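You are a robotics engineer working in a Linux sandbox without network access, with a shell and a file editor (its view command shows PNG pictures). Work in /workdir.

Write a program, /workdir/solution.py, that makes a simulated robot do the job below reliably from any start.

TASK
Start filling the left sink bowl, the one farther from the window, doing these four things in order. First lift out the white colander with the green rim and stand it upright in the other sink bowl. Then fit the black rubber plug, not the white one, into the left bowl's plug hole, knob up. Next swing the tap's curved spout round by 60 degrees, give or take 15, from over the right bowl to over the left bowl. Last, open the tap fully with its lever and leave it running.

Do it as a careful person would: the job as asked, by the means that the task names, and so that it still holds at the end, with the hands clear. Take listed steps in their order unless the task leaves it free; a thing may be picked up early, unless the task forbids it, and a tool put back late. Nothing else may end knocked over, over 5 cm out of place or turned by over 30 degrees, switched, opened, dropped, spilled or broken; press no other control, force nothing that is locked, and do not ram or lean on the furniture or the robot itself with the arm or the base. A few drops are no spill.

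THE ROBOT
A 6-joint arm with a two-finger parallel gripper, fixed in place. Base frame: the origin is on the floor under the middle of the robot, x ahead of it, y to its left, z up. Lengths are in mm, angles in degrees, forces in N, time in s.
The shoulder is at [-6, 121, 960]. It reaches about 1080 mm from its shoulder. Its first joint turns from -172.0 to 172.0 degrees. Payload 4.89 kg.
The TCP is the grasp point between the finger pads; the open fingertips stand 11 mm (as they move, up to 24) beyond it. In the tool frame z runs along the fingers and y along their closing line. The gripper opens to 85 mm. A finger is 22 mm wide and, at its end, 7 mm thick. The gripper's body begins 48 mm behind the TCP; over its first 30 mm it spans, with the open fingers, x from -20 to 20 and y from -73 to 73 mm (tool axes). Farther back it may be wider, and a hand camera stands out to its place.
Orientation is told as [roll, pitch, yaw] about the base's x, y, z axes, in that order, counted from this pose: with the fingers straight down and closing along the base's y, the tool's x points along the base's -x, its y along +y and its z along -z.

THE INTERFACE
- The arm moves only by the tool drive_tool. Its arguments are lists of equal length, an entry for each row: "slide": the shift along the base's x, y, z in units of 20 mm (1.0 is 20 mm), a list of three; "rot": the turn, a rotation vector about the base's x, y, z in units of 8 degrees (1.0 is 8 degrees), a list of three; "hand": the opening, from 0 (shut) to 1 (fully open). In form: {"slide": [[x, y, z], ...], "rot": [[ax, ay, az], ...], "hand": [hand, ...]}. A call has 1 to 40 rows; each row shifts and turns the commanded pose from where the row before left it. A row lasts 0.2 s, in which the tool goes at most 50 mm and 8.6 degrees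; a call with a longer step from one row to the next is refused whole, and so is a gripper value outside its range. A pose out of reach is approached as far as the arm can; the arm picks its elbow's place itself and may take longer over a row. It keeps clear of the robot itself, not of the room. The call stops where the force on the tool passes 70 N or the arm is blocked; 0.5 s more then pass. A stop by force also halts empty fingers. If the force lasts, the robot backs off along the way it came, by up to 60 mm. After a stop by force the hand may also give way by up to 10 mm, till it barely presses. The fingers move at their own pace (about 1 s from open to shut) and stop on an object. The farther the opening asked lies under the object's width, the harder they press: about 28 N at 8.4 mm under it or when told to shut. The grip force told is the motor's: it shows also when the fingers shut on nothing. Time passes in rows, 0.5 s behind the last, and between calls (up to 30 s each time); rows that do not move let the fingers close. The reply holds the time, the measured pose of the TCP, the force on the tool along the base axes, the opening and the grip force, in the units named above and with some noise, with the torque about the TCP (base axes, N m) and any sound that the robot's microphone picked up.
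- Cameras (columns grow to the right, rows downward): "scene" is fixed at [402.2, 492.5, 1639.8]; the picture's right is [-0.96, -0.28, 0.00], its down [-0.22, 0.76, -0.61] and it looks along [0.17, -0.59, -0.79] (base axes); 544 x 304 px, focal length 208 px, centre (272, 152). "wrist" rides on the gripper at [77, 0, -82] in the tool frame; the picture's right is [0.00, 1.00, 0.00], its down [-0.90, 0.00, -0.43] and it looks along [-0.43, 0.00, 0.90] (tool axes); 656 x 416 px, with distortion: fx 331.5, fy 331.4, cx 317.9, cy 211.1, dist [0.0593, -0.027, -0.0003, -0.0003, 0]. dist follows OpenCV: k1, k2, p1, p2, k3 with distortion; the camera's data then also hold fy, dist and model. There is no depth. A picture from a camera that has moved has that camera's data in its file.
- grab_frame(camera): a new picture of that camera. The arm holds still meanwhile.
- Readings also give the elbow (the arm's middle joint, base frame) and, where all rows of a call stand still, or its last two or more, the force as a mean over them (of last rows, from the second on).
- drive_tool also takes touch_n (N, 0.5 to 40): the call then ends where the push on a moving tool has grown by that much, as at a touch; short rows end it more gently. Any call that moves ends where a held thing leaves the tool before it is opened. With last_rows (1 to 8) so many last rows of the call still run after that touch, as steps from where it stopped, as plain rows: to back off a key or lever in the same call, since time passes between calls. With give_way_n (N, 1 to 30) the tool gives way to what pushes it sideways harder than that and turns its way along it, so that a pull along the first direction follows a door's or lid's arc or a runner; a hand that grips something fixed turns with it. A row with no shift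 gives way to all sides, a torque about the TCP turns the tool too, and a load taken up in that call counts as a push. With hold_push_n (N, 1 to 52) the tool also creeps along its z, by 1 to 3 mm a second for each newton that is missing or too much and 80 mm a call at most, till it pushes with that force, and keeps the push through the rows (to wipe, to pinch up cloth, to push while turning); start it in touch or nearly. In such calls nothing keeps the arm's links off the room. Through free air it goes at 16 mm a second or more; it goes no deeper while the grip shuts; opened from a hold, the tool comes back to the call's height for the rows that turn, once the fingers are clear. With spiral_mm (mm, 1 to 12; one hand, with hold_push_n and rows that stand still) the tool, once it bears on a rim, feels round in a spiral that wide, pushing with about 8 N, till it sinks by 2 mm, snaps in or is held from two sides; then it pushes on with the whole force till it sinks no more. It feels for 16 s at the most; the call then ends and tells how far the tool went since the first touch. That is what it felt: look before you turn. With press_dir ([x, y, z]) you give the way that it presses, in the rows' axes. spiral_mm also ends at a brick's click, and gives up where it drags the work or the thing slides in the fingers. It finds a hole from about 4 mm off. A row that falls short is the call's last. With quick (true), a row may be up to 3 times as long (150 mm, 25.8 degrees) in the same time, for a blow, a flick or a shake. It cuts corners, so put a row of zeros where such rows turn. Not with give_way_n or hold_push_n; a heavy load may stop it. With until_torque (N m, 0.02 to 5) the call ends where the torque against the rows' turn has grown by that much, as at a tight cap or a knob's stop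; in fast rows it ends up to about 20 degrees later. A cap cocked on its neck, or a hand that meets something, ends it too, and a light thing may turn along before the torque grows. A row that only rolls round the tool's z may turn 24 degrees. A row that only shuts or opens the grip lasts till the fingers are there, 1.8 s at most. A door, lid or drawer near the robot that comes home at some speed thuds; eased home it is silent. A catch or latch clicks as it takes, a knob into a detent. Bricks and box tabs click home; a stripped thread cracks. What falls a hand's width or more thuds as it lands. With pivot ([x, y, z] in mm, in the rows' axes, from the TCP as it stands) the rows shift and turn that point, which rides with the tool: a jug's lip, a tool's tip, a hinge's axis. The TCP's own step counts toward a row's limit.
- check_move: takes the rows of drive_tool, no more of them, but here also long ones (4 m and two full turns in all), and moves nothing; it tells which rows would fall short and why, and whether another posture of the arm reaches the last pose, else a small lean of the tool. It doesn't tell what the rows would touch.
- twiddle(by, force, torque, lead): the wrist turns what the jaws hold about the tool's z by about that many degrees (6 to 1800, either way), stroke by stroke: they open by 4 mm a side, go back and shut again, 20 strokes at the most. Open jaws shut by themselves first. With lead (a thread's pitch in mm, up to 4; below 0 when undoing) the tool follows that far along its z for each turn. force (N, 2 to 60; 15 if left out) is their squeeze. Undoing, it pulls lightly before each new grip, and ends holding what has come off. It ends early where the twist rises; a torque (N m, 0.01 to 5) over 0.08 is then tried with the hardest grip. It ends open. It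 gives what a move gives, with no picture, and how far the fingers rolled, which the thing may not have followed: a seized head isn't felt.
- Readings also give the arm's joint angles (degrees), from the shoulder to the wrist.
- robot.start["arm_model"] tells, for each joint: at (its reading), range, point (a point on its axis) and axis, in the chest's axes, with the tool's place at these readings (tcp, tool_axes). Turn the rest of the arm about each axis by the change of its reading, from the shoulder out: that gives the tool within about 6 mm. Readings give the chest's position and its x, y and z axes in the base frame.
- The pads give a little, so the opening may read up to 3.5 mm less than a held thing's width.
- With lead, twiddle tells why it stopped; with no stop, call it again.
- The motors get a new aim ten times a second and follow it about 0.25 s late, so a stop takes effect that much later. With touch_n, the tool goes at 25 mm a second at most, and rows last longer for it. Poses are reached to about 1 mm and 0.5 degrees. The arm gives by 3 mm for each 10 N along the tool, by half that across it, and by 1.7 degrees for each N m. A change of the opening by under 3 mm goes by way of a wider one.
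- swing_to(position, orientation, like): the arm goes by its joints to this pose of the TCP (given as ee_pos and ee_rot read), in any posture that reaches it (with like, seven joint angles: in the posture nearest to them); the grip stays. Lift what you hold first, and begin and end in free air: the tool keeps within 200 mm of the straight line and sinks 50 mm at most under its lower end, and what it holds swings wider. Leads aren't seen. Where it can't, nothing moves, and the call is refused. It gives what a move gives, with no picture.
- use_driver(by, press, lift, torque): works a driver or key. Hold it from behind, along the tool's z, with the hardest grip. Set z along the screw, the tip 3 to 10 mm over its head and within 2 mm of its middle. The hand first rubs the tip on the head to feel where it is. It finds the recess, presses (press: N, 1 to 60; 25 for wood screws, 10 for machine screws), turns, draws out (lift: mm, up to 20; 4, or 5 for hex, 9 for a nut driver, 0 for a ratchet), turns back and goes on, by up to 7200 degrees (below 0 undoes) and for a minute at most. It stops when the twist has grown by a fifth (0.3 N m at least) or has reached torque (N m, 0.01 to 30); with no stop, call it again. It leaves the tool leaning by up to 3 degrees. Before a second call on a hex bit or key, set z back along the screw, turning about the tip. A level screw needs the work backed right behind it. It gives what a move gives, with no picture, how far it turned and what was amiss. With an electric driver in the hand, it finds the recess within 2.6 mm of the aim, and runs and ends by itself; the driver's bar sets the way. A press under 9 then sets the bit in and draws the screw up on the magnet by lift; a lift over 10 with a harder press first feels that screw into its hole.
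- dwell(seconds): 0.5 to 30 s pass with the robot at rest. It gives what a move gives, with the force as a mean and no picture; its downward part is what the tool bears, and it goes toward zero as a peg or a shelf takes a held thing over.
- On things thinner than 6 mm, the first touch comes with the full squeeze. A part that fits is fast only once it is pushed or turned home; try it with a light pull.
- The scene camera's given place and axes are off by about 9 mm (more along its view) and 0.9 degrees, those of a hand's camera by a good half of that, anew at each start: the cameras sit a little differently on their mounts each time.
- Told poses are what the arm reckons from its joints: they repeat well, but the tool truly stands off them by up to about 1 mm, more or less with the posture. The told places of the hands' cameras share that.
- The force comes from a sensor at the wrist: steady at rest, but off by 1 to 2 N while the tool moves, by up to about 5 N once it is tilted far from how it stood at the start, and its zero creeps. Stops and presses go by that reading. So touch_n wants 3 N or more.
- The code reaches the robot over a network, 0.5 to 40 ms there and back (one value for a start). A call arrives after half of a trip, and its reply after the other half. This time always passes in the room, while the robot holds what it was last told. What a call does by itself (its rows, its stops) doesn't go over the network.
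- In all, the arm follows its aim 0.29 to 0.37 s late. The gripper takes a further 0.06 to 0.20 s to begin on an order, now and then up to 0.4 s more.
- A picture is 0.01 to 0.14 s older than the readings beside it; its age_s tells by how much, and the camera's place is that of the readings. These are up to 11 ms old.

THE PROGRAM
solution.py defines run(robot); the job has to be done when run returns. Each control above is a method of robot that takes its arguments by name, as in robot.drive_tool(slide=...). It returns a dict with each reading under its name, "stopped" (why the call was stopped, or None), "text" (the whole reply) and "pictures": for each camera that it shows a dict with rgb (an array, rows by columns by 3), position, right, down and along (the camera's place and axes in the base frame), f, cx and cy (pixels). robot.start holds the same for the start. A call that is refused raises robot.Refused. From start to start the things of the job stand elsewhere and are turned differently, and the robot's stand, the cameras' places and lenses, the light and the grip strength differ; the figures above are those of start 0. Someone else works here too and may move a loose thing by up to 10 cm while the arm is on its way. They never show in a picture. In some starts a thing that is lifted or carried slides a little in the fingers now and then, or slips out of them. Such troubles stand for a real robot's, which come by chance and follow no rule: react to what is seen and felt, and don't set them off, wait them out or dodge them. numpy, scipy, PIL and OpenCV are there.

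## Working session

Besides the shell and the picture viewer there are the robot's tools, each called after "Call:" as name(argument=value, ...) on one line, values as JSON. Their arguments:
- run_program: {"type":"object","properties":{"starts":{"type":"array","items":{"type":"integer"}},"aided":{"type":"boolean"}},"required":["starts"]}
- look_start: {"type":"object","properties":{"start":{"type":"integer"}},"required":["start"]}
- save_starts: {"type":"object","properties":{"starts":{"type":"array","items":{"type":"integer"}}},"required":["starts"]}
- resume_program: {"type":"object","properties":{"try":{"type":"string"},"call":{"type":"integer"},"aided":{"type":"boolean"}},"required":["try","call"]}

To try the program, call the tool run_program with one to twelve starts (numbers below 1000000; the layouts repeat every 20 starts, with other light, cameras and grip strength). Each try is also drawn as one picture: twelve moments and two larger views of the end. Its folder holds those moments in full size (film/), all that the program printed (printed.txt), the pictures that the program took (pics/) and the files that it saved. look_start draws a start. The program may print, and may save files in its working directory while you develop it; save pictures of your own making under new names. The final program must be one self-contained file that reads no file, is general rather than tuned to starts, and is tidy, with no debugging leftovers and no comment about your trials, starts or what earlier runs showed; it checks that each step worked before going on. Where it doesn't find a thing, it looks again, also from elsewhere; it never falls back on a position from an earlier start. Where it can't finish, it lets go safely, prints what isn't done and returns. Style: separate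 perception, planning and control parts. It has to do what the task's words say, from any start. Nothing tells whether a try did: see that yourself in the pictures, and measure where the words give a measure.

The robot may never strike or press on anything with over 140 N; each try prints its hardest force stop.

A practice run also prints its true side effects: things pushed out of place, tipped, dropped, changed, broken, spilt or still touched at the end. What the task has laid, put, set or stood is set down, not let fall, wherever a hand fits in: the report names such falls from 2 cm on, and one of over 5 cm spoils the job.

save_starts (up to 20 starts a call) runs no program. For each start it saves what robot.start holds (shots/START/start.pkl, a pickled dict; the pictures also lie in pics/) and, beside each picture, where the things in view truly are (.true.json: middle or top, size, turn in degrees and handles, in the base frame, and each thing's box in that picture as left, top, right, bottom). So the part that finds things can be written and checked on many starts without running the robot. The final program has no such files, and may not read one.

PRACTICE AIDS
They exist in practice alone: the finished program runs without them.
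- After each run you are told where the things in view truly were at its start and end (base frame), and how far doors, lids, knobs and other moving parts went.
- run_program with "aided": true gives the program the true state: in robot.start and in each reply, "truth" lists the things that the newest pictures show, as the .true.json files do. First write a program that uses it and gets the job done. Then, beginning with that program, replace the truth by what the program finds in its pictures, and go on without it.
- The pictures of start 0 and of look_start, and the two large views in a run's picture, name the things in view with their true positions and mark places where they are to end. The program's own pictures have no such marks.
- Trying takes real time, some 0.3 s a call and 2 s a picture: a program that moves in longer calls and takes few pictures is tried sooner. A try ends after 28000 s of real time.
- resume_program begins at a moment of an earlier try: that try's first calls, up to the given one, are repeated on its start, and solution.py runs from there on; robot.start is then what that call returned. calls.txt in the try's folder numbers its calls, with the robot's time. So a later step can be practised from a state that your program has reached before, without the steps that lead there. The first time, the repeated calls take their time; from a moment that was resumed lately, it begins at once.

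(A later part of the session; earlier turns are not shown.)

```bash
def spot_plug(view, low, high, floor_z, darker):
    """Rough pose of a disc of the plug's size, `darker` (in log brightness) than its ground, or None."""
    grid = Grid(np.subtract(low, 50), np.add(high, 50), floor_z + PLUG_EDGE_HEIGHT, 2.0)
    image, seen = view.top_down(grid)
    edges = edge_maps(view, grid)
    weights, outward = ring_kernel(grid, PLUG_RADIUS + 0.5, 1.5)
    roundness = sum(cv2.filter2D(edges[..., k], -1, weights * outward[..., k]) for k in (0, 1))
    contrast = ring_mean(image, grid, PLUG_RADIUS + 9, 2) - ring_mean(image, grid, PLUG_RADIUS - 8, 2)
    cell, score = peak(roundness * (contrast > darker))
    print('  spot plug', grid.point(cell).round(1), round(score, 2), sample(contrast, cell[None]).round(2))  #DEV
    return Pose(grid.point(cell)) if score > 0.55 else None


def plug_edge_pixels(view, pose, reach):
    """Pixels near a supposed edge of the plug at which its black gives way to the ground."""
    radii = PLUG_RADIUS + np.arange(-reach - 2, reach + 2, 0.25)
    pixels = view.project(pose.apply(SPOKES[:, None] * radii[:, None]))
    profiles = sample(blur(view.shade, 1.0), pixels[..., ::-1])
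    slopes = gaussian_filter1d(profiles, 2, axis=1, order=1)
    rubber = np.median(profiles[:, :8])
    from_black = np.exp(-np.maximum(profiles[:, :-16] - rubber - 0.15, 0) / 0.2)
    strength = slopes[:, 8:-8] * from_black
    found = [peak(row) for row in strength]
    edge = view.project(pose.apply(SPOKES * np.array([radii[8] + 0.25 * place for place, _ in found])))
    return edge[view.shows(edge) & (strength.max(1) > 0.008)]


def fit_plug(views, guess, leeway, reach=6.0):
    """Pose of the plug's edge in these views, or None."""
    pose, share = guess, 0
    for window in (reach, 4.0, 2.5):
        sightings = [(view, plug_edge_pixels(view, pose, window)) for view in views]
        if min(len(pixels) for _, pixels in sightings) < 30:
            return None
        pose, share = fit_circle(sightings, PLUG_RADIUS, guess, np.array(leeway, float), 0.4 * window)
    print('  plug', pose.position.round(1), round(pose.tilt, 1), round(share, 2), [len(p) for _, p in sightings])  #DEV
    return pose if share > 0.55 else None


def find_drain(view):
    """Middle of the left plug hole, known by its strainer's nine holes, or None."""
    grid, half = Grid(DRAIN - 50, DRAIN + 50, DRAIN[2], 0.5), 54
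    template = np.ones((2 * half + 1,) * 2, np.float32)
    for hole in np.vstack([20 * level(np.arange(0, 360, 45.0)), np.zeros(3)]):
        cv2.circle(template, np.rint(half + hole[:2] / grid.pitch).astype(int).tolist(), 8, 0, -1)
    image, _ = view.top_down(grid)
    cell, score = peak(cv2.matchTemplate(image - blur(image, 14), blur(template, 1.5), cv2.TM_CCOEFF_NORMED))
    print('  drain', grid.point(cell + half).round(1), round(score, 2))  #DEV
    return grid.point(cell + half) if score > 0.45 else None


# ---- The tap ----

def resampled(line, count):
    along = np.append(0, np.cumsum(np.linalg.norm(np.diff(line, axis=0), axis=1)))
    return np.column_stack([np.interp(np.linspace(0, along[-1], count), along, c) for c in line.T])


def tube_sides(view, line):
    """Points along a tube's middle line, and the directions across it as the camera sees it."""
    points = resampled(line, 60)
    return points, unit(np.cross(np.gradient(points, axis=0), points - view.pose.position))


def best_angle(views, angles, tubes_at, radius):
    """The angle at which the outlines of `tubes_at(angle)` lie best on edges, and how well they do."""
    scores = np.zeros(len(angles))
    for view in views:
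        gradients = [np.gradient(channel) for channel in np.moveaxis(blur(np.log(view.rgb + 15), 0.8), -1, 0)]
        for index, angle in enumerate(angles):
            fits = []
            for line in tubes_at(angle):
                points, across = tube_sides(view, line)
                for side in (-radius, radius):
                    pixels = view.project(points + side * across)
                    du, dv = unit(np.gradient(pixels, axis=0)).T
                    slopes = np.array([[sample(g, pixels[:, ::-1]) for g in pair] for pair in gradients])
                    over = np.sum((slopes[:, 0] * du - slopes[:, 1] * dv) ** 2, axis=0)
                    along = np.sum((slopes[:, 0] * dv + slopes[:, 1] * du) ** 2, axis=0)
                    fits.append((over - along) / (over + along + 0.15 ** 2) * view.shows(pixels))
            scores[index] += np.mean(fits) / len(views)
    place, score = peak(scores)
    angle = np.interp(place[0], np.arange(len(angles)), angles)
    print('  angle', round(angle, 1), round(score, 2), 'next', scores[np.abs(angles - angle) > 5].max().round(2))  #DEV
    return angle, score


def spout_azimuth(views):
    """Which way the spout points, or None."""
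    angle, score = best_angle(views, np.arange(110, 250, 0.5), lambda a: [spout_line(a)[3:]], SPOUT_RADIUS)
    return angle if score > 0.2 else None


def lever_angle(views):
    """How far the lever is lifted, or None."""
    angle, score = best_angle(views, np.arange(-6, 36, 0.5), lambda a: on_lever(LEVER_WIRES, a), 2.8)
    return angle if score > 0.2 else None


def water_runs(view, azimuth):
    """Whether a bright streak falls from the nozzle."""
    nozzle = spout_line(azimuth)[-1]
    points, across = tube_sides(view, np.array([nozzle - 25 * UP, nozzle - 190 * UP]))
    pixels = view.project(points[:, None] + across[:, None] * np.arange(-24.0, 25)[:, None])
    rows = sample(view.shade, pixels[..., ::-1])[view.shows(pixels).all(1)]
    ridge = rows[:, 12:-12] - np.maximum(rows[:, :-24], rows[:, 24:])
    if len(rows): print('  water', len(rows), np.median(ridge, axis=0).max().round(2))  #DEV
    return len(rows) > 10 and np.median(ridge, axis=0).max() > 0.15


E
cat > src/3_planning.py <<'E'
# ======================================================================================
# Planning
# ======================================================================================

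TRAVEL_Z = 1010.0
FINGERTIP = 23.5
RIM_OPENING, KNOB_OPENING, SPOUT_OPENING = 40.0, 42.0, 66.0

COUNTER_LOOKS = [Pose((-420, 20, 1115), tool_axes(0, 12)), Pose((-510, 170, 1070), tool_axes(0, 5, 60)),
                 Pose((-550, 210, 1020), tool_axes(0, 20)), Pose((-490, 220, 1100), tool_axes(0, -6)),
                 Pose((-490, 130, 1070), tool_axes(0, 10, -75))]
SPARE_COUNTER_LOOKS = [Pose((-500, 260, 1030), tool_axes(0, 5, -70)), Pose((-520, 300, 1040), tool_axes(0, 0)),
                       Pose((-500, 340, 1030), tool_axes(0, 5, 70))]
SPOUT_LOOKS = [Pose((-310, 70, 1165), tool_axes(-5, 52)), Pose((-310, -90, 1165), tool_axes(12, 52))]
SPARE_SPOUT_LOOKS = [Pose((-340, 0, 1120), tool_axes(0, 60)), Pose((-290, -170, 1180), tool_axes(30, 48))]
LEVER_LOOKS = [Pose((-100, -100, 1045), tool_axes(10, 50)), Pose((-130, -110, 1110), tool_axes(15, 42))]
WATER_LOOKS = [Pose((-340, -70, 1110), tool_axes(20, 35)), Pose((-400, 40, 1100), tool_axes(0, 40))]

HAND_BALLS = np.array([(0, -53, -63, 22), (0, 53, -63, 22), (0, 0, -110, 42), (0, 0, -150, 42),
                       (0, 0, -195, 45), (0, 0, -250, 58), (-45, 0, -95, 27), (82, 0, -93, 27)], float)
KEEP_OUT = [((-350, -650, 0), (60, -290, 975)),    # dish rack
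            ((-190, -650, 0), (30, -320, 1100)),   # plates in it
            ((-360, 297, 0), (-30, 650, 930)),     # things lying beside the sink
            ((-60, 300, 0), (140, 900, 1120)),     # things standing at the wall
            ((60, -70, 0), (140, 140, 1050)),      # wall basket
            ((-50, -100, 0), (25, 25, 1015))]      # tap body and lever


class Kinematics:
    """The arm's joints, from the model that the robot gives."""

    def __init__(self, start):
        model = start["arm_model"]
        chest = Pose(start["chest position"], np.transpose(start["chest axes"]))
        real = np.linalg.norm(model["axis"], axis=1) > 0.5
        self.axes = unit(np.array(model["axis"])[real]) @ chest.axes.T
        self.points = chest.apply(np.array(model["point"])[real])
        self.angles, self.limits = np.array(model["at"])[real], np.array(model["range"])[real]
        self.tool = chest @ Pose(model["tcp"], Rotation.from_matrix(np.transpose(model["tool_axes"])).as_matrix())

    def forward(self, angles):
        """The tool's pose, and each joint's axis and a point on it."""
        turns = Rotation.from_rotvec(self.axes * (angles - self.angles)[:, None], degrees=True).as_matrix()
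        link, axes, points = Pose(), [], []
        for axis, point, matrix in zip(self.axes, self.points, turns):
            axes.append(link.axes @ axis)
            points.append(link.apply(point))
            link = link @ Pose(point - matrix @ point, matrix)
        return link @ self.tool, np.array(axes), np.array(points)

    def joint_places(self, pose):
        """Where the joints are with the tool at a pose, or None if that is not within easy reach."""
        bearing = azimuth_of(pose.position - self.points[0]) - 12
        roll = (bearing - azimuth_of(-pose.axes[:, 0]) + 180) % 360 - 180
        angles = np.array([bearing, 20, 80, 100, 90, roll])
        margin = np.array([5, 5, 16, 5, 5, 8])
        for _ in range(30):
            tool, axes, points = self.forward(angles)
            shift, spin = tool.step_to(pose)
            error = np.append(shift / 300, np.radians(spin))
            if np.abs(error).max() < 2e-3:
                return points if 25 < angles[4] < 155 else None
            jacobian = np.vstack([np.cross(axes, tool.position - points).T / 300, axes.T])
            step = np.degrees(jacobian.T @ np.linalg.solve(jacobian @ jacobian.T + 1e-3 * np.eye(6), error))
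            angles = np.clip(angles + step * min(1, 25 / np.abs(step).max()),
                             self.limits[:, 0] + margin, self.limits[:, 1] - margin)
        return None


def room_distance(points, spout):
    """About how far points are from the counter, the bowls, the tap and what stands round them."""
    x, z = points[:, 0], points[:, 2]
    above = z - COUNTER_Z - 5
    inset = np.maximum(LEFT_BOWL.inset(points), RIGHT_BOWL.inset(points)) - 6 + 0.14 * np.minimum(above, 0)
    beside = np.maximum(inset, COUNTER_FRONT - x)
    distances = [np.where(beside > 0, np.hypot(beside, np.maximum(above, 0)), np.maximum(above, beside)),
                 z - BOWL_FLOOR_Z, WALL_X - x]
    for low, high in KEEP_OUT:
        distances.append(np.linalg.norm(points - np.clip(points, low, high), axis=1))
    distances.append(np.linalg.norm(points[:, None] - spout_line(spout), axis=-1).min(1) - SPOUT_RADIUS - 3)
    return np.min(distances, axis=0)


class Planner:
    """Chooses tool poses that the arm reaches and that keep it off the room."""

    def __init__(self, kinematics, frame, spout):
        self.kinematics, self.frame, self.spout = kinematics, frame, spout
        self.base = frame.inverse().apply(kinematics.points[0])

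    def bearing(self, point):
        return azimuth_of(point - self.base)

    def clearance(self, pose, opening=RIM_OPENING):
        """Least gap between the room and the arm behind its fingertips; negative if out of reach."""
        knuckles = [(0, side * (opening / 2 + out), z, size)
                    for side in (-1, 1) for out, z, size in ((5, -10, 11), (14, -35, 16))]
        balls = np.vstack([HAND_BALLS, knuckles])
        gap = np.min(room_distance(pose.apply(balls[:, :3]), self.spout) - balls[:, 3])
        if gap < 0:
            return gap
        joints = self.kinematics.joint_places(self.frame @ pose)
        if joints is None:
            return -100.0
        elbow, *wrist = self.frame.inverse().apply(joints[2:])
        links = np.vstack([np.linspace(elbow, wrist[0], 6), wrist])
        return min(gap, np.min(room_distance(links, self.spout)) - 65)

    def choose(self, options, enough=18.0):
        """The best of (cost, result, poses to pass); a mm of clearance short of `enough` costs 1."""
        best, best_total = None, np.inf
        for cost, result, poses in sorted(options, key=lambda option: option[0]):
            if cost >= best_total:
                break
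            gap = enough
            for pose in poses:
                gap = min(gap, self.clearance(pose))
                if gap < 2:
                    break
            if gap >= 2 and cost + enough - gap < best_total:
                best, best_total = result, cost + enough - gap
        print('  chosen', round(best_total, 1))  #DEV
        return best

    def look_at(self, point, height, roll=0.0):
        """A pose with the TCP at a height from which the hand camera sees a point, or None."""
        options = []
        for tilt in (0, 10, 20, 30):
            axes = tool_axes(self.bearing(point), tilt, roll)
            for off_axis in (8, 14, 20):
                sight = axes @ turn([0, -1, 0], off_axis) @ UP
                camera = axes @ (77, 0, -82)
                pose = Pose(point + sight * (height + camera[2] - point[2]) / sight[2] - camera, axes)
                options.append((0.2 * tilt + 0.3 * abs(off_axis - 14), pose, [pose, over(pose)]))
        return self.choose(options, enough=30.0)

    def rim_grasp(self, rim, now):
        """A pinch on the colander's wall, one finger inside and one outside, or None."""
        options = []
        for spoke in np.arange(0, 360, 10.0):
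            point = (RIM_RADIUS - 1) * level(spoke) - UP
            off_front = abs(azimuth_of(-rim.axes @ level(spoke)))
            for roll in (-90, 90):
                for pitch in (0, -15, 15, -30, 30):
                    grasp = rim @ Pose(point, tool_axes(spoke + 180, WALL_SLOPE, roll) @ turn([0, 1, 0], pitch))
                    cost = 0.05 * off_front + 0.2 * abs(pitch) + 0.02 * np.linalg.norm(now.step_to(grasp)[1])
                    options.append((cost, grasp, [grasp, grasp.backed(55), over(grasp.backed(55)), over(grasp)]))
        return self.choose(options)

    def colander_stand(self, held, now):
        """The tool pose that stands the held colander upright in the right bowl, or None."""
        upright = (now @ held).levelled().axes
        options = []
        for forward in (0, -20, -40, 20):
            centre = np.array([*RIGHT_BOWL.centre, BOWL_FLOOR_Z + RIM_HEIGHT]) + (forward - 10, 0, 0)
            for spin in range(-180, 180, 10):
                pose = Pose(centre, turn(UP, spin) @ upright) @ held.inverse()
                options.append((0.03 * abs(spin) + 0.05 * abs(forward), pose, [pose, over(pose), pose.backed(55)]))
        return self.choose(options)

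    def knob_grasp(self, plug, drain):
        """A pinch on the plug's knob, leaning enough that the arm reaches the hole with it, or None."""
        options = []
        for tilt in (10, 15, 20, 25, 30, 35):
            there = knob_pinch(Pose(drain + PLUG_EDGE_HEIGHT * UP), self.bearing(drain), tilt)
            if min(self.clearance(there), self.clearance(there.at_height(TRAVEL_Z))) < 5:
                continue
            for aside in range(-150, 151, 15):
                grasp = knob_pinch(plug, self.bearing(plug.position) + aside, tilt)
                options.append((0.3 * tilt + 0.05 * abs(aside), grasp, [grasp, over(grasp)]))
        return self.choose(options)

    def plug_seat(self, held, now, drain):
        """The tool pose that lays the held plug level into the hole, or None."""
        flat = (now @ held).levelled().axes
        options = []
        for spin in range(-180, 180, 5):
            pose = Pose(drain + PLUG_EDGE_HEIGHT * UP, turn(UP, spin) @ flat) @ held.inverse()
            aside = (azimuth_of(-pose.axes[:, 0]) - self.bearing(drain) + 180) % 360 - 180
            options.append((0.05 * abs(aside) + 0.02 * abs(spin), pose, [pose, pose.at_height(now.position[2])]))
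        return self.choose(options)


def over(pose):
    """The pose raised, if need be, to where the hand passes freely over the sink."""
    return pose.at_height(max(pose.position[2], TRAVEL_Z))


def knob_pinch(plug, heading, tilt):
    """Tool pose with the knob between the fingertips and their lower corners just off the disc."""
    axes = plug.axes @ plug.levelled().axes.T @ tool_axes(heading, tilt)
    past_knob = (KNOB_HEIGHT - 11 - 11 * np.sin(np.radians(tilt))) / np.cos(np.radians(tilt))
    return Pose(plug.apply((KNOB_HEIGHT - PLUG_EDGE_HEIGHT) * UP), axes).backed(FINGERTIP - past_knob)


def colander_hang(pose, held):
    """How far the held colander reaches below the TCP."""
    body = np.vstack([RIM_RADIUS * SPOKES, (FOOT_RADIUS + 10) * SPOKES - RIM_HEIGHT * UP])
    return pose.position[2] - (pose @ held).apply(body)[:, 2].min()


def spout_grasp(azimuth):
    """Tool pose round the spout's outer bend, pointing in toward the tap."""
    return Pose(163 * level(azimuth) + 1107 * UP, tool_axes(azimuth - 180, 55)).backed(4)


def under_lever(angle, gap=0.0):
    """Tool pose with the shut fingers' upper side under the lever's end."""
    axes = tool_axes(7, 52)
    wire = on_lever(LEVER_WIRES[0, 0] + 0.83 * (LEVER_WIRES[0, 1] - LEVER_WIRES[0, 0]), angle)
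    return Pose(wire + axes @ (15 + gap, 0, -10), axes)


E
cat > src/4_control.py <<'E'
# ======================================================================================
# Control
# ======================================================================================

FULL_OPENING = 85.0


class Setback(Exception):
    """An attempt went wrong; the step may be tried again."""


class Unfinished(Exception):
    """A step cannot be done."""


class Arm:
    """Moves the tool and takes pictures, with poses in `frame`."""

    def __init__(self, robot):
        self.robot, self.reading = robot, robot.start
        self.frame, self.mount = Pose(), Pose()
        self.opening = FULL_OPENING
        self.aim = self.measured()

    def measured(self):
        axes = Rotation.from_euler("xyz", self.reading["ee_rot"], degrees=True).as_matrix() @ FINGERS_DOWN
        return Pose(self.reading["ee_pos"], axes)

    @property
    def pose(self):
        return self.frame.inverse() @ self.measured()

    @property
    def width(self):
        return self.reading["grip_width"]

    def view(self, camera="wrist", reply=None):
        reply = reply or self.robot.grab_frame(camera=camera)
        if camera == "wrist":
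            return View(reply["pictures"][camera], self.width, self.frame, self.mount)
        return View(reply["pictures"][camera], None, self.frame)

    def follow(self, poses, **options):
        """Run one row for each pose; tells whether the robot stopped on the way."""
        for first in range(0, len(poses), 40):
            aims = [self.aim] + [self.frame @ pose for pose in poses[first:first + 40]]
            steps = [a.step_to(b) for a, b in zip(aims, aims[1:])]
            self.reading = self.robot.drive_tool(slide=[(shift / 20).tolist() for shift, _ in steps],
                                                 rot=[(spin / 8).tolist() for _, spin in steps],
                                                 hand=[self.opening / FULL_OPENING] * len(steps), **options)
            shift, spin = self.measured().step_to(aims[-1])
            if self.reading["stopped"] or np.linalg.norm(shift) > 8 or np.linalg.norm(spin) > 3:
                self.aim = self.measured()
                return True
            self.aim = aims[-1]
        return False

    def path(self, goals, stride, turn_stride=8.0):
        poses = [self.frame.inverse() @ self.aim]
        for goal in goals:
            poses += poses[-1].line_to(goal, stride, turn_stride)
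        return poses[1:]

    def move(self, *goals, stride=40.0):
        """Go through free air by way of the goals, and come to rest at the last."""
        if self.follow(self.path(goals, stride) + [goals[-1]]):
            raise Setback("a move ended early: %s" % (self.reading["stopped"] or "out of reach"))

    def settle(self, goal):
        """Go to a pose nearby and take out what the arm is left off it."""
        self.move(goal, stride=15.0)
        self.aim = self.measured()
        self.move(goal)

    def travel(self, goal):
        """Go to a pose by way of the free air over the sink."""
        self.move(over(self.pose), over(goal), goal)

    def feel(self, goal, force, stride=4.0):
        """Go slowly toward a pose; tells whether something was touched."""
        return self.follow(self.path([goal], stride), touch_n=force)

    def grip(self, opening):
        """Bring the fingers to an opening, or shut them on what is between; gives the width reached."""
        self.opening = opening
        self.follow([self.frame.inverse() @ self.aim] * 3)
        return self.width


class Job:
    """The four steps, each looked over afterwards and tried again if it has not worked."""

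    def __init__(self, robot):
        self.robot, self.arm = robot, Arm(robot)
        self.planner = None
        self.colander_hint = None
        self.drain = None

    def persist(self, attempt, tries):
        """Call `attempt` till it gets through without a setback."""
        for _ in range(tries):
            try:
                return attempt()
            except (Setback, self.robot.Refused) as setback:
                reason = str(setback)
                print("Setback:", reason)
                self.let_go()
        raise Unfinished(reason)

    def let_go(self):
        """Set down whatever is held, open the fingers and draw the hand back."""
        arm = self.arm
        if arm.opening == 0 and arm.width > 1.2:
            arm.feel(arm.pose.at_height(BOWL_FLOOR_Z + 20), 4.0, stride=5.0)
        if arm.opening < RIM_OPENING and arm.width > 1.2:
            arm.grip(min(arm.width + 30, FULL_OPENING))
        arm.feel(arm.pose.backed(50), 20.0, stride=5.0)

    # ---- Getting its bearings ----

    def find_sink(self):
        """Rough pose of the sink, from the first pictures or else from a look round."""
        arm = self.arm
        views = [arm.view(camera, self.robot.start) for camera in ("scene", "wrist")]
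        bearing = azimuth_of(arm.pose.position)
        for next_bearing in sorted(range(-120, 121, 40), key=lambda b: abs(b - bearing)) + [None]:
            colander = spot_colander(views)
            frame = None if colander is None else search_sink(views, colander)
            if frame is not None:
                frame = frame @ refine_sink([view.placed(frame, Pose()) for view in views], (8.0, 4.0))[0]
                self.colander_hint = frame.inverse().apply(colander)
                return frame
            if next_bearing is not None:
                arm.move(*(Pose(450 * level(b) + 1290 * UP, tool_axes(b, 15))
                           for b in np.linspace(bearing, next_bearing, 8)))
                bearing = next_bearing
                views = [arm.view("scene"), arm.view()]
        raise Unfinished("no sink with a colander in it is to be seen")

    def views_from(self, poses):
        views = []
        for pose in poses:
            self.arm.move(pose)
            views.append(self.arm.view())
        return views

    def survey(self):
        """Find the sink, calibrate the hand camera on the counter, and see where the spout is."""
        arm = self.arm
        arm.frame = self.find_sink()
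        arm.move(Pose((min(arm.pose.position[0], -420), *arm.pose.position[1:]), arm.pose.axes))
        arm.move(arm.pose.at_height(1130))
        views = self.views_from(COUNTER_LOOKS)
        mount = calibrate_mount(views)
        if mount is None:
            views += self.views_from(SPARE_COUNTER_LOOKS)
            mount = calibrate_mount([view.placed(arm.frame, Pose()) for view in views])
        if mount is None:
            raise Unfinished("the hand camera's pictures of the counter do not agree")
        correction, fit = refine_sink([view.placed(arm.frame, mount) for view in views], (8.0, 4.0, 2.0))
        print('sink fit', round(fit, 2), correction.position.round(1))  #DEV
        if fit < 0.2:
            raise Unfinished("the sink's edges are not where they first seemed")
        arm.frame, arm.mount = arm.frame @ correction, mount
        print('FRAME', arm.frame.position.round(1), azimuth_of(arm.frame.axes[:, 0]).round(2))  #DEV
        self.planner = Planner(Kinematics(self.robot.start), arm.frame, self.find_spout())

    def find_spout(self):
        self.arm.opening = FULL_OPENING
        self.withdraw()
        for looks in (SPOUT_LOOKS, SPARE_SPOUT_LOOKS):
            nearest_first = sorted(looks, key=lambda look: np.linalg.norm(self.arm.pose.step_to(look)[0]))
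            azimuth = spout_azimuth(self.views_from(nearest_first))
            if azimuth is not None:
                return azimuth
        raise Unfinished("the spout is not to be seen")

    def withdraw(self):
        """Bring the hand up and to the sink's front, well away from the tap."""
        pose = over(self.arm.pose)
        self.arm.move(pose, pose.shifted((min(0, -310 - pose.position[0]), 0, 0)))

    def look_at(self, point, height, roll=0.0):
        pose = self.planner.look_at(np.array(point, float), height, roll)
        if pose is None:
            raise Setback("there is no room to look from")
        self.arm.travel(pose)
        return self.arm.view()

    # ---- Step 1: the colander ----

    def find_colander(self):
        """Pose of the rim from two sides, looking first where it was last seen."""
        places = [self.colander_hint] + [(*bowl.centre, 840) for bowl in (LEFT_BOWL, RIGHT_BOWL)]
        for place in places + [(-450, 200, 950), (-450, -100, 950)]:
            first = self.look_at(place, 1060)
            rim = fit_rim([first])
            if rim is not None:
                rim = fit_rim([first, self.look_at(rim.position, max(1020, rim.position[2] + 150), -60)])
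            if rim is not None:
                self.colander_hint = rim.position
                return rim
        raise Unfinished("the colander is not to be seen")

    def pick_colander(self, rim):
        """Take the colander by its wall; gives the rim's pose in the tool frame."""
        arm = self.arm
        grasp = self.planner.rim_grasp(rim, arm.pose)
        if grasp is None:
            raise Setback("the hand has no room at the colander's rim")
        arm.opening = RIM_OPENING
        arm.travel(grasp.backed(55))
        seen = fit_rim([arm.view()], rim, (30, 30, 3, 2, 2))
        if seen is None or np.linalg.norm(seen.position - rim.position) > 7:
            raise Setback("the colander is no longer where it was")
        if arm.feel(grasp, 6.0, stride=5.0):
            raise Setback("the fingers met something on the way to the rim")
        if not 1.2 < arm.grip(0) < 12:
            raise Setback("the fingers did not close on the colander's wall")
        return arm.pose.inverse() @ rim

    def held_colander(self, held):
        """Look how the colander now hangs in the fingers."""
        arm = self.arm
        rim = fit_rim([arm.view()], arm.pose @ held, (8, 8, 8, 8, 8)) if arm.width > 1.2 else None
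        if rim is None:
            raise Setback("the colander has left the fingers")
        self.colander_hint = rim.at_height(BOWL_FLOOR_Z + RIM_HEIGHT).position
        return arm.pose.inverse() @ rim

    def plan_stand(self, held):
        stand = self.planner.colander_stand(held, self.arm.pose)
        if stand is None:
            raise Setback("held like this, the colander does not go into the right bowl")
        return stand

    def try_colander(self):
        arm = self.arm
        held = self.pick_colander(self.find_colander())
        arm.move(arm.pose.shifted(20 * UP), stride=8.0)
        held = self.held_colander(held)
        stand = self.plan_stand(held)
        height = COUNTER_Z + 35 + max(colander_hang(pose, held) for pose in (arm.pose, stand))
        arm.move(arm.pose.at_height(height), stride=20.0)
        held = self.held_colander(held)
        stand = self.plan_stand(held)
        height = COUNTER_Z + 35 + max(colander_hang(pose, held) for pose in (arm.pose, stand))
        arm.move(arm.pose.at_height(height), stand.at_height(height), stride=25.0)
        for above in (110, 25):
            held = self.held_colander(held)
            stand = self.plan_stand(held)
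            arm.move(stand.shifted(above * UP), stride=15.0)
        held = self.held_colander(held)
        stand = self.plan_stand(held)
        arm.move(stand.shifted(14 * UP), stride=6.0)
        if not arm.feel(stand.shifted(-14 * UP), 3.5, stride=1.5):
            raise Setback("the colander did not meet the bowl's floor")
        print('stand at', (arm.pose.position - stand.position).round(1))  #DEV
        arm.grip(RIM_OPENING)
        arm.move(arm.pose.backed(55), stride=15.0)
        self.check_colander()

    def check_colander(self):
        rim = self.find_colander()
        if not (rim.tilt < 8 and abs(rim.position[2] - BOWL_FLOOR_Z - RIM_HEIGHT) < 8
                and RIGHT_BOWL.inset(rim.position) > RIM_RADIUS):
            raise Setback("the colander does not stand upright in the right bowl")

    def move_colander(self):
        self.persist(self.try_colander, 8)

    # ---- Step 2: the plug ----

    def locate_drain(self):
        for height, roll in ((900, 0), (960, -30), (860, 25)):
            self.drain = find_drain(self.look_at(DRAIN, height, roll))
            if self.drain is not None:
                return
        raise Unfinished("the left plug hole is not to be seen")

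    def find_plug(self, in_bowl_first):
        """Pose of the black plug, on the counter or in a bowl."""
        counter = [((-520, y, COUNTER_Z), 1110, (COUNTER_FRONT, -600), (-250, 750), 0.6) for y in (200, -150, 480)]
        bowls = [((bowl.centre[0] + x, bowl.centre[1], BOWL_FLOOR_Z), 1020, np.subtract(bowl.centre, bowl.half),
                  np.add(bowl.centre, bowl.half), 0.2) for bowl in (LEFT_BOWL, RIGHT_BOWL) for x in (20, -90)]
        for place, height, low, high, darker in bowls + counter if in_bowl_first else counter + bowls:
            plug = spot_plug(self.look_at(place, height), low, high, place[2], darker)
            if plug is not None:
                return plug
        raise Unfinished("the black plug is not to be seen")

    def pick_plug(self, plug):
        """Take the plug by its knob; gives its pose in the tool frame."""
        arm = self.arm
        arm.opening = KNOB_OPENING
        for go, above, moved in ((arm.travel, 70, 8.0), (arm.settle, 25, 3.0)):
            grasp = self.planner.knob_grasp(plug, self.drain)
            if grasp is None:
                raise Setback("the hand has no room at the plug's knob")
            go(grasp.shifted(above * UP))
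            seen = fit_plug([arm.view()], plug, (10, 10, 0.5, 0.3, 0.3))
            if seen is None or np.linalg.norm(seen.position - plug.position) > moved:
                raise Setback("the plug is no longer where it was")
            grasp, plug = grasp.shifted((seen.position - plug.position) * (1, 1, 0)), Pose([*seen.position[:2], plug.position[2]], plug.axes)
        if arm.feel(grasp, 6.0, stride=3.0) and np.linalg.norm(arm.pose.position - grasp.position) > 4:
            raise Setback("the fingers met something on the way to the knob")
        if abs(arm.grip(0) - KNOB_WIDTH) > 4:
            raise Setback("the fingers did not close on the knob")
        held = arm.pose.inverse() @ plug
        return Pose(held.position * (1, 0, 1), turn([0, 1, 0], azimuth_of(held.axes[[2, 0], 2])))

    def held_plug(self, held):
        """Look how the plug now sits in the fingers."""
        arm = self.arm
        if arm.width < 8:
            raise Setback("the plug has left the fingers")
        seen = fit_plug([arm.view()], arm.pose @ held, (3, 1, 3, 1, 4), reach=9.0)
        if seen: print('  held', (arm.pose.inverse() @ seen).position.round(1), 'change', [v.round(1) for v in held.step_to(arm.pose.inverse() @ seen)])  #DEV
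        return held if seen is None else arm.pose.inverse() @ seen

    def plan_seat(self, held):
        seat = self.planner.plug_seat(held, self.arm.pose, self.drain)
        if seat is None:
            raise Setback("held like this, the plug does not reach its hole")
        return seat

    def try_plug(self):
        arm = self.arm
        held = self.pick_plug(self.find_plug(False))
        arm.move(arm.pose.shifted(42 * UP), stride=10.0)
        self.held_plug(held)
        seat = self.plan_seat(held)
        arm.move(seat.at_height(arm.pose.position[2]), stride=25.0)
        self.held_plug(held)
        arm.move(seat.shifted(25 * UP), stride=20.0)
        self.held_plug(held)
        arm.settle(seat.shifted(14 * UP))
        arm.feel(seat.shifted(-10 * UP), 10.0, stride=1.5)
        print('seat at', (arm.pose.position - seat.position).round(1))  #DEV
        arm.view()
        arm.grip(KNOB_OPENING)
        arm.move(arm.pose.shifted(60 * UP), stride=15.0)
        views = [arm.view(), self.look_at(self.drain, 880, -40)]
        fit_plug(views, Pose(self.drain + PLUG_EDGE_HEIGHT * UP), (5, 5, 4, 4, 4))

    def fit_plug(self):
        self.locate_drain()
        self.persist(self.try_plug, 8)

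    # ---- Step 3: the spout ----

    def try_spout(self, goal):
        arm = self.arm
        start = self.planner.spout = self.find_spout()
        if abs(start - goal) > 6:
            arm.opening = SPOUT_OPENING
            arm.move(spout_grasp(start).backed(110), spout_grasp(start).backed(50), stride=25.0)
            if arm.feel(spout_grasp(start), 8.0, stride=5.0):
                raise Setback("the fingers met something on the way to the spout")
            if abs(arm.grip(2 * SPOUT_RADIUS - 7) - 2 * SPOUT_RADIUS) > 4:
                raise Setback("the fingers did not close on the spout")
            arm.follow([spout_grasp(a) for a in np.linspace(start, goal, 39)], touch_n=25.0)
            arm.grip(SPOUT_OPENING)
            arm.move(arm.pose.backed(90), stride=20.0)
            self.planner.spout = self.find_spout()
        if abs(self.planner.spout - goal) > 6 or LEFT_BOWL.inset(spout_line(self.planner.spout)[-1]) < 20:
            raise Setback("the spout has not come round over the left bowl")

    def swing_spout(self):
        goal = self.planner.spout - SPOUT_SWING
        self.persist(lambda: self.try_spout(goal), 3)

    # ---- Step 4: the lever ----

    def try_lever(self, force):
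        arm = self.arm
        start = under_lever(0, gap=9)
        self.withdraw()
        arm.opening = 0
        arm.move(Pose((-300, -120, 1120), start.axes), start.backed(150), start.backed(45), stride=30.0)
        if arm.feel(start, 8.0, stride=5.0):
            raise Setback("the fingers met something on the way under the lever")
        angles = np.append(np.arange(-4, 18, 1.5), np.arange(18, LEVER_TRAVEL + 14, 1.0))
        at_stop = arm.follow([under_lever(a) for a in angles], touch_n=force)
        felt = min(angles, key=lambda a: np.linalg.norm(under_lever(a).position - arm.pose.position))
        print('lever felt', felt, at_stop)  #DEV
        below = arm.pose @ Pose((12, 0, 0))
        arm.move(below, below.backed(70), stride=10.0)
        arm.opening = FULL_OPENING
        seen = lever_angle(self.views_from(LEVER_LOOKS))
        if not at_stop or felt < LEVER_TRAVEL - 8 or (seen is not None and seen < LEVER_TRAVEL - 3):
            raise Setback("the lever is not up at its stop")

    def open_tap(self):
        forces = iter((14.0, 20.0, 28.0))
        self.persist(lambda: self.try_lever(next(forces)), 3)
        self.withdraw()
        if not any(water_runs(self.views_from([look])[0], self.planner.spout) for look in WATER_LOOKS):
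            raise Unfinished("the lever is up, but no water is to be seen")


def run(robot):
    job = Job(robot)
    DBG.append(job)  #DEV
    steps = [("find the sink", job.survey),
             ("stand the colander in the right bowl", job.move_colander),
             ("fit the black plug", job.fit_plug),
             ("swing the spout over the left bowl", job.swing_spout),
             ("open the tap", job.open_tap)]
    for index, (name, step) in enumerate(steps):
        try:
            step()
        except (Unfinished, Setback, robot.Refused) as reason:
            print("Stopped: %s. Not done: %s." % (reason, "; ".join(left for left, _ in steps[index:])))
            job.let_go()
            return
        print("Done:", name)
E
cat > dev/wrap.py <<'E'


import pickle, traceback, time
_run = run
class _Spy:
    def __init__(s, r):
        s.r = r; s.start = r.start; s.Refused = r.Refused; s.pics = []; s.last = r.start; s.n = 0
    def job(s): return [d for d in DBG if isinstance(d, Job)][-1]
    def tr(s, r):
        f = s.job().arm.frame.inverse(); out = []
        for t in r.get('truth') or []:
            if t['name'] in ('colander', 'sink plug'):
                out.append('%s %s t%s' % (t['name'][-4:], f.apply(t['centre']).round().astype(int).tolist(), t.get('tilt')))
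        return ' '.join(out[:2])
    def drive_tool(s, **k):
        r = s.last = s.r.drive_tool(**k); a = s.job().arm
        p = a.frame.inverse().apply(r['ee_pos'])
        extra = [l for l in r['text'].split('\n') if not l.startswith(('t:', 'ee_', 'contact', 'ft_', 'grip', 'finger', 'joint', 'elbow', 'chest', 'mean'))]
        print('    > t%.0f n%d' % (r['t'], len(k['hand'])), {a: b for a, b in k.items() if a not in ('slide', 'rot', 'hand')} or '', p.round(1).tolist(), 'F', r['contact_force'], 'w', r['grip_width'], 'el', r['joint angles'][3], s.tr(r), ' | '.join(extra)[:150])
        return r
    def grab_frame(s, camera):
        r = s.r.grab_frame(camera=camera); a = s.job().arm
        p = dict(r['pictures'][camera]); p['png'] = cv2.imencode('.png', p.pop('rgb'))[1]
        p.update(cam=camera, width=a.width, frame=(a.frame.position, a.frame.axes), mount=(a.mount.position, a.mount.axes), tool=(a.pose.position, a.pose.axes), truth=r.get('truth'), by=[f.name for f in traceback.extract_stack()][-6:-2])
        print('    # pic', len(s.pics), p['by'][-2:], s.tr(r)); s.pics.append(p)
        return r
    def __getattr__(s, n): return getattr(s.r, n)
def run(robot):
    np.set_printoptions(suppress=True)
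    spy = _Spy(robot); t = time.process_time()
    try: _run(spy)
    finally: pickle.dump(spy.pics, open('pics.pkl', 'wb')); print('cpu', round(time.process_time() - t))
E
cat > dev/t_sink.py <<'E'
from S import *
import tr,time
for s in range(int(sys.argv[1]),int(sys.argv[2])):
    d=tr.start(s);o,R=tr.frame(s);T=Pose(o,R);DBG.clear();t=time.time()
    mk=lambda f:[View(p,85 if c=='wrist' else None,f) for c,p in d['pictures'].items()]
    c=spot_colander(mk(Pose()));cs=[round(a[1],2) for a in DBG];DBG.clear()
    P=search_sink(mk(Pose()),c)
    b=max(DBG,key=lambda a:a[1]);sec=max(a[1] for a in DBG if abs((a[0]-b[0]+180)%360-180)>15)
    if P is None: print(s,'none',b);continue
    c,sc=refine_sink(mk(P),(8,4));Q=P@c
    e=lambda P:np.r_[(T.inverse()@P).apply([-300,0,0])[:2]+[300,0],T.step_to(P)[1][2]]
    print(s,cs,round(b[1],2),round(sec,2),e(Q).round(),end=' | ' if s%3!=2 else '\n')
print(time.time()-t)
E
python3 dev/t_sink.py 0 60
cat > dev/t_old.py <<'E'
from S import *
import pickle
m=np.load('dev/m3.npy');M=Pose(m[:3],Rotation.from_rotvec(m[3:],degrees=True).as_matrix());F=Pose([921,206,0])
def L(r): 
    P=[p for p in pickle.load(open(f'runs/{r}/pics.pkl','rb')) if p['cam']=='wrist'];return P,[View(p,p['grip'],F,M) for p in P]
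P,V=L('003_start0')
for ids in ([9],[10],[11],[9,11],[0,10]): fit_rim([V[i] for i in ids])
for i in (0,12,13,14):
    p=spot_plug(V[i],(-609,-600),(-250,750),900,.6); fit_plug([V[i]],p,(10,10,.5,.3,.3))
fit_plug([V[i] for i in (12,13,14)],p,(10,10,10,5,5))
P,V=L('004_start0')
for i in range(6):
    t=[t for t in P[i]['truth'] if t['name']=='colander'][0];c=F.inverse().apply(t['centre'])+[0,0,40];print(c,t['tilt']);fit_rim([V[i]],Pose(c+[4,3,5]),(8,8,8,8,8))
for i in (6,7,8,16): find_drain(V[i])
for i in range(9,17):
    t=[t for t in P[i]['truth'] if t['name']=='sink plug'][0];c=F.inverse().apply(t['centre'])-[0,0,10];print(c,t['tilt']);fit_plug([V[i]],Pose(c+[2,0,1]),(3,1,3,1,4),9)
for i in (17,18,21,22,27): spout_azimuth([V[i]])
for i in (22,23,26,27): lever_angle([V[i]])
for i in (22,27): water_runs(V[i],158.4)
E
python3 dev/t_old.py
```

```text
0 [0.75, 0.92] 0.76 0.38 [ 1. -3. -0.] | 1 [0.9, 0.02] 0.68 0.37 [-5.  3.  0.] | 2 [0.91, 0.43] 0.76 0.37 [-5. 12.  1.]
3 [0.8, 0.22] 0.77 0.41 [-4.  1. -0.] | 4 [0.77, 0.35] 0.66 0.45 [ 2. 15.  0.] | 5 [0.83, 0.28] 0.7 0.42 [ 2. -6.  1.]
6 [0.82, 0.08] 0.79 0.44 [17. -9.  1.] | 7 [0.83, 0.48] 0.7 0.34 [5. 2. 1.] | 8 [0.74, 0.33] 0.75 0.37 [3. 7. 0.]
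9 [0.94, 0.42] 0.79 0.52 [-9. -2.  0.] | 10 [0.83, 0.04] 0.7 0.49 [14. 13.  2.] | 11 [0.7, 0.15] 0.75 0.39 [-11.  -1.  -0.]
12 [0.69, 0.41] 0.69 0.43 [-5. -6.  0.] | 13 [0.87, 0.1] 0.68 0.44 [ -6. -17.   0.] | 14 [0.86, 0.93] 0.77 0.39 [ 1.  2. -1.]
15 [0.87, 0.62] 0.68 0.38 [-9. 13.  0.] | 16 [0.53, 0.9] 0.73 0.43 [-9.  9.  1.] | 17 [0.68, 0.71] 0.8 0.44 [ 4. 19.  0.]
18 [0.88, 0.52] 0.61 0.46 [ 4.  7. -0.] | 19 [0.85, 0.86] 0.69 0.41 [  9. -14.  -1.] | 20 [0.86, 0.45] 0.87 0.45 [ 3. 20.  1.]
21 [0.68, 0.03] 0.63 0.35 [-4. -3. -3.] | 22 [0.68, 0.85] 0.72 0.42 [-1.  8.  1.] | 23 [0.8, 0.61] 0.79 0.37 [ -6. -26.   1.]
24 [0.88, 0.16] 0.72 0.36 [-10.  -2.  -0.] | 25 [0.93, 0.19] 0.8 0.39 [-9. 10.  0.] | 26 [0.9, 0.66] 0.76 0.39 [ 6. 15.  2.]
27 [0.46, 0.86] 0.81 0.42 [-10.  36.  -0.] | 28 [0.79, 0.03] 0.66 0.38 [ 7. -4.  0.] | 29 [0.88, 0.5] 0.77 0.41 [-5.  3.  1.]
30 [0.81, 0.06] 0.73 0.45 [ -4. -26.   1.] | 31 [0.9, 0.5] 0.74 0.35 [-1. -6. -0.] | 32 [0.81, 0.29] 0.66 0.43 [ 2. 15.  0.]
33 [0.81, 0.93] 0.79 0.38 [-2. -1.  0.] | 34 [0.72, 0.18] 0.69 0.36 [-14.  10.   2.] | 35 [0.52, 0.93] 0.66 0.43 [ 9. 17.  1.]
36 [0.62, 0.58] 0.62 0.37 [-5. -2.  1.] | 37 [0.74, 0.44] 0.74 0.4 [ -4. -10.  -0.] | 38 [0.85, 0.51] 0.68 0.34 [ 2. -7.  1.]
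39 [0.84, 0.39] 0.87 0.45 [ 5. -8. -0.] | 40 [0.76, 0.28] 0.71 0.45 [11.  5.  0.] | 41 [0.82, 0.61] 0.76 0.45 [-22.   5.  -0.]
42 [0.89, 0.87] 0.69 0.34 [-17. -10.   1.] | 43 [0.94, 0.92] 0.78 0.39 [-5. -3. -0.] | 44 [0.58, 0.63] 0.72 0.46 [  6. -30.   3.]
45 [0.93, 0.01] 0.83 0.46 [-8. -2.  0.] | 46 [0.84, 0.86] 0.78 0.43 [-1.  1. -0.] | 47 [0.78, 0.79] 0.77 0.35 [-4. -6. -0.]
48 [0.81, 0.04] 0.7 0.39 [-17.  -0.   0.] | 49 [0.86, 0.04] 0.7 0.43 [ 1. 23.  2.] | 50 [0.66, 0.11] 0.77 0.42 [24.  8.  2.]
51 [0.81, 0.88] 0.75 0.37 [ -1. -11.  -1.] | 52 [0.79, 0.64] 0.77 0.45 [-4. -1.  1.] | 53 [0.41, 0.89] 0.71 0.41 [-4. -4.  1.]
54 [0.9, 0.24] 0.71 0.39 [3. 3. 1.] | 55 [0.95, 0.55] 0.78 0.34 [-5. -1.  0.] | 56 [0.91, 0.15] 0.69 0.39 [-3. -4.  0.]
57 [0.88, 0.04] 0.81 0.43 [5. 5. 0.] | 58 [0.87, 0.52] 0.76 0.45 [-2. -6.  0.] | 59 [0.79, 0.42] 0.9 0.38 [ 0. -7. -0.]
0.994431734085083
  rim [-201.   141.2  846.4] 0.6 1.0
  rim [-200.5  143.   841.9] 1.2 1.0
  rim [-205.3  142.3  850.2] 0.8 1.0
  rim [-201.6  142.   844.1] 1.9 1.0
  rim [-200.9  142.1  840. ] 2.6 0.99
  spot plug [-554.2   97.9  903. ] 0.99 [1.23]
  plug [-554.9   96.9  902.9] 0.0 1.0 [115]
  spot plug [-555.1   98.3  903. ] 0.99 [1.26]
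  plug [-555.6   97.   903.8] 0.2 1.0 [116]
  spot plug [-554.6   97.6  903. ] 0.93 [1.13]
  plug [-557.3   96.8  904.2] 0.6 0.99 [108]
  spot plug [-554.7   97.7  903. ] 0.99 [1.26]
  plug [-555.    96.7  903.3] 0.1 1.0 [120]
  plug [-555.5   96.8  902.8] 3.4 0.99 [116, 110, 120]
[-197.  144.  837.] 0
  rim [-200.7  145.7  841.2] 0.9 1.0
[-196.  144.  838.] 1
  rim [-198.9  146.   839.2] 2.7 1.0
[-198.  143.  863.] 2
  rim [-200.6  145.5  866.4] 4.4 1.0
[-214.  143. 1009.] 2
  rim [-215.7  144.9 1009.5] 2.1 1.0
[-190. -152.  848.] 2
  rim [-191.9 -149.6  850.3] 4.0 1.0
[-191. -153.  837.] 0
  rim [-196.8 -150.1  846.8] 0.6 1.0
  drain [-154.   156.6  749. ] 0.94
  drain [-153.7  156.8  749. ] 0.92
  drain [-154.1  156.9  749. ] 0.95
  drain [-132.6  155.6  749. ] 0.19
[-556.   97.  903.] 0
  plug [-556.6   96.9  904.7] 1.9 1.0 [120]
[-556.   97.  903.] 0
  plug [-556.2   96.8  903.4] 2.2 0.98 [64]
[-556.   97.  904.] 0
  plug [-556.2   96.9  902.4] 0.6 1.0 [53]
[-556.   97.  953.] 0
  plug [-556.1   97.   951.6] 1.5 1.0 [53]
[-153.  156.  954.] 0
  plug [-151.2  156.8  952.6] 5.5 0.84 [51]
[-154.  158.  778.] 0
  plug [-154.   157.5  777. ] 2.3 0.91 [47]
[-154.  158.  753.] 0
  plug [-153.8  157.6  748.7] 1.6 0.75 [55]
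[-154.  158.  752.] 0
  plug [-157.   156.9  754.5] 9.6 0.48 [120]
  angle 217.6 0.27 next 0.1
  angle 217.7 0.15 next 0.13
  angle 158.1 0.23 next 0.12
  angle 216.1 0.08 next 0.06
  angle 152.5 0.09 next 0.07
  angle 0.2 0.6 next 0.45
  angle -2.2 0.51 next 0.45
  angle 28.5 0.42 next 0.24
  angle 27.4 0.33 next 0.29
  water 47 0.03
  water 42 0.99
```

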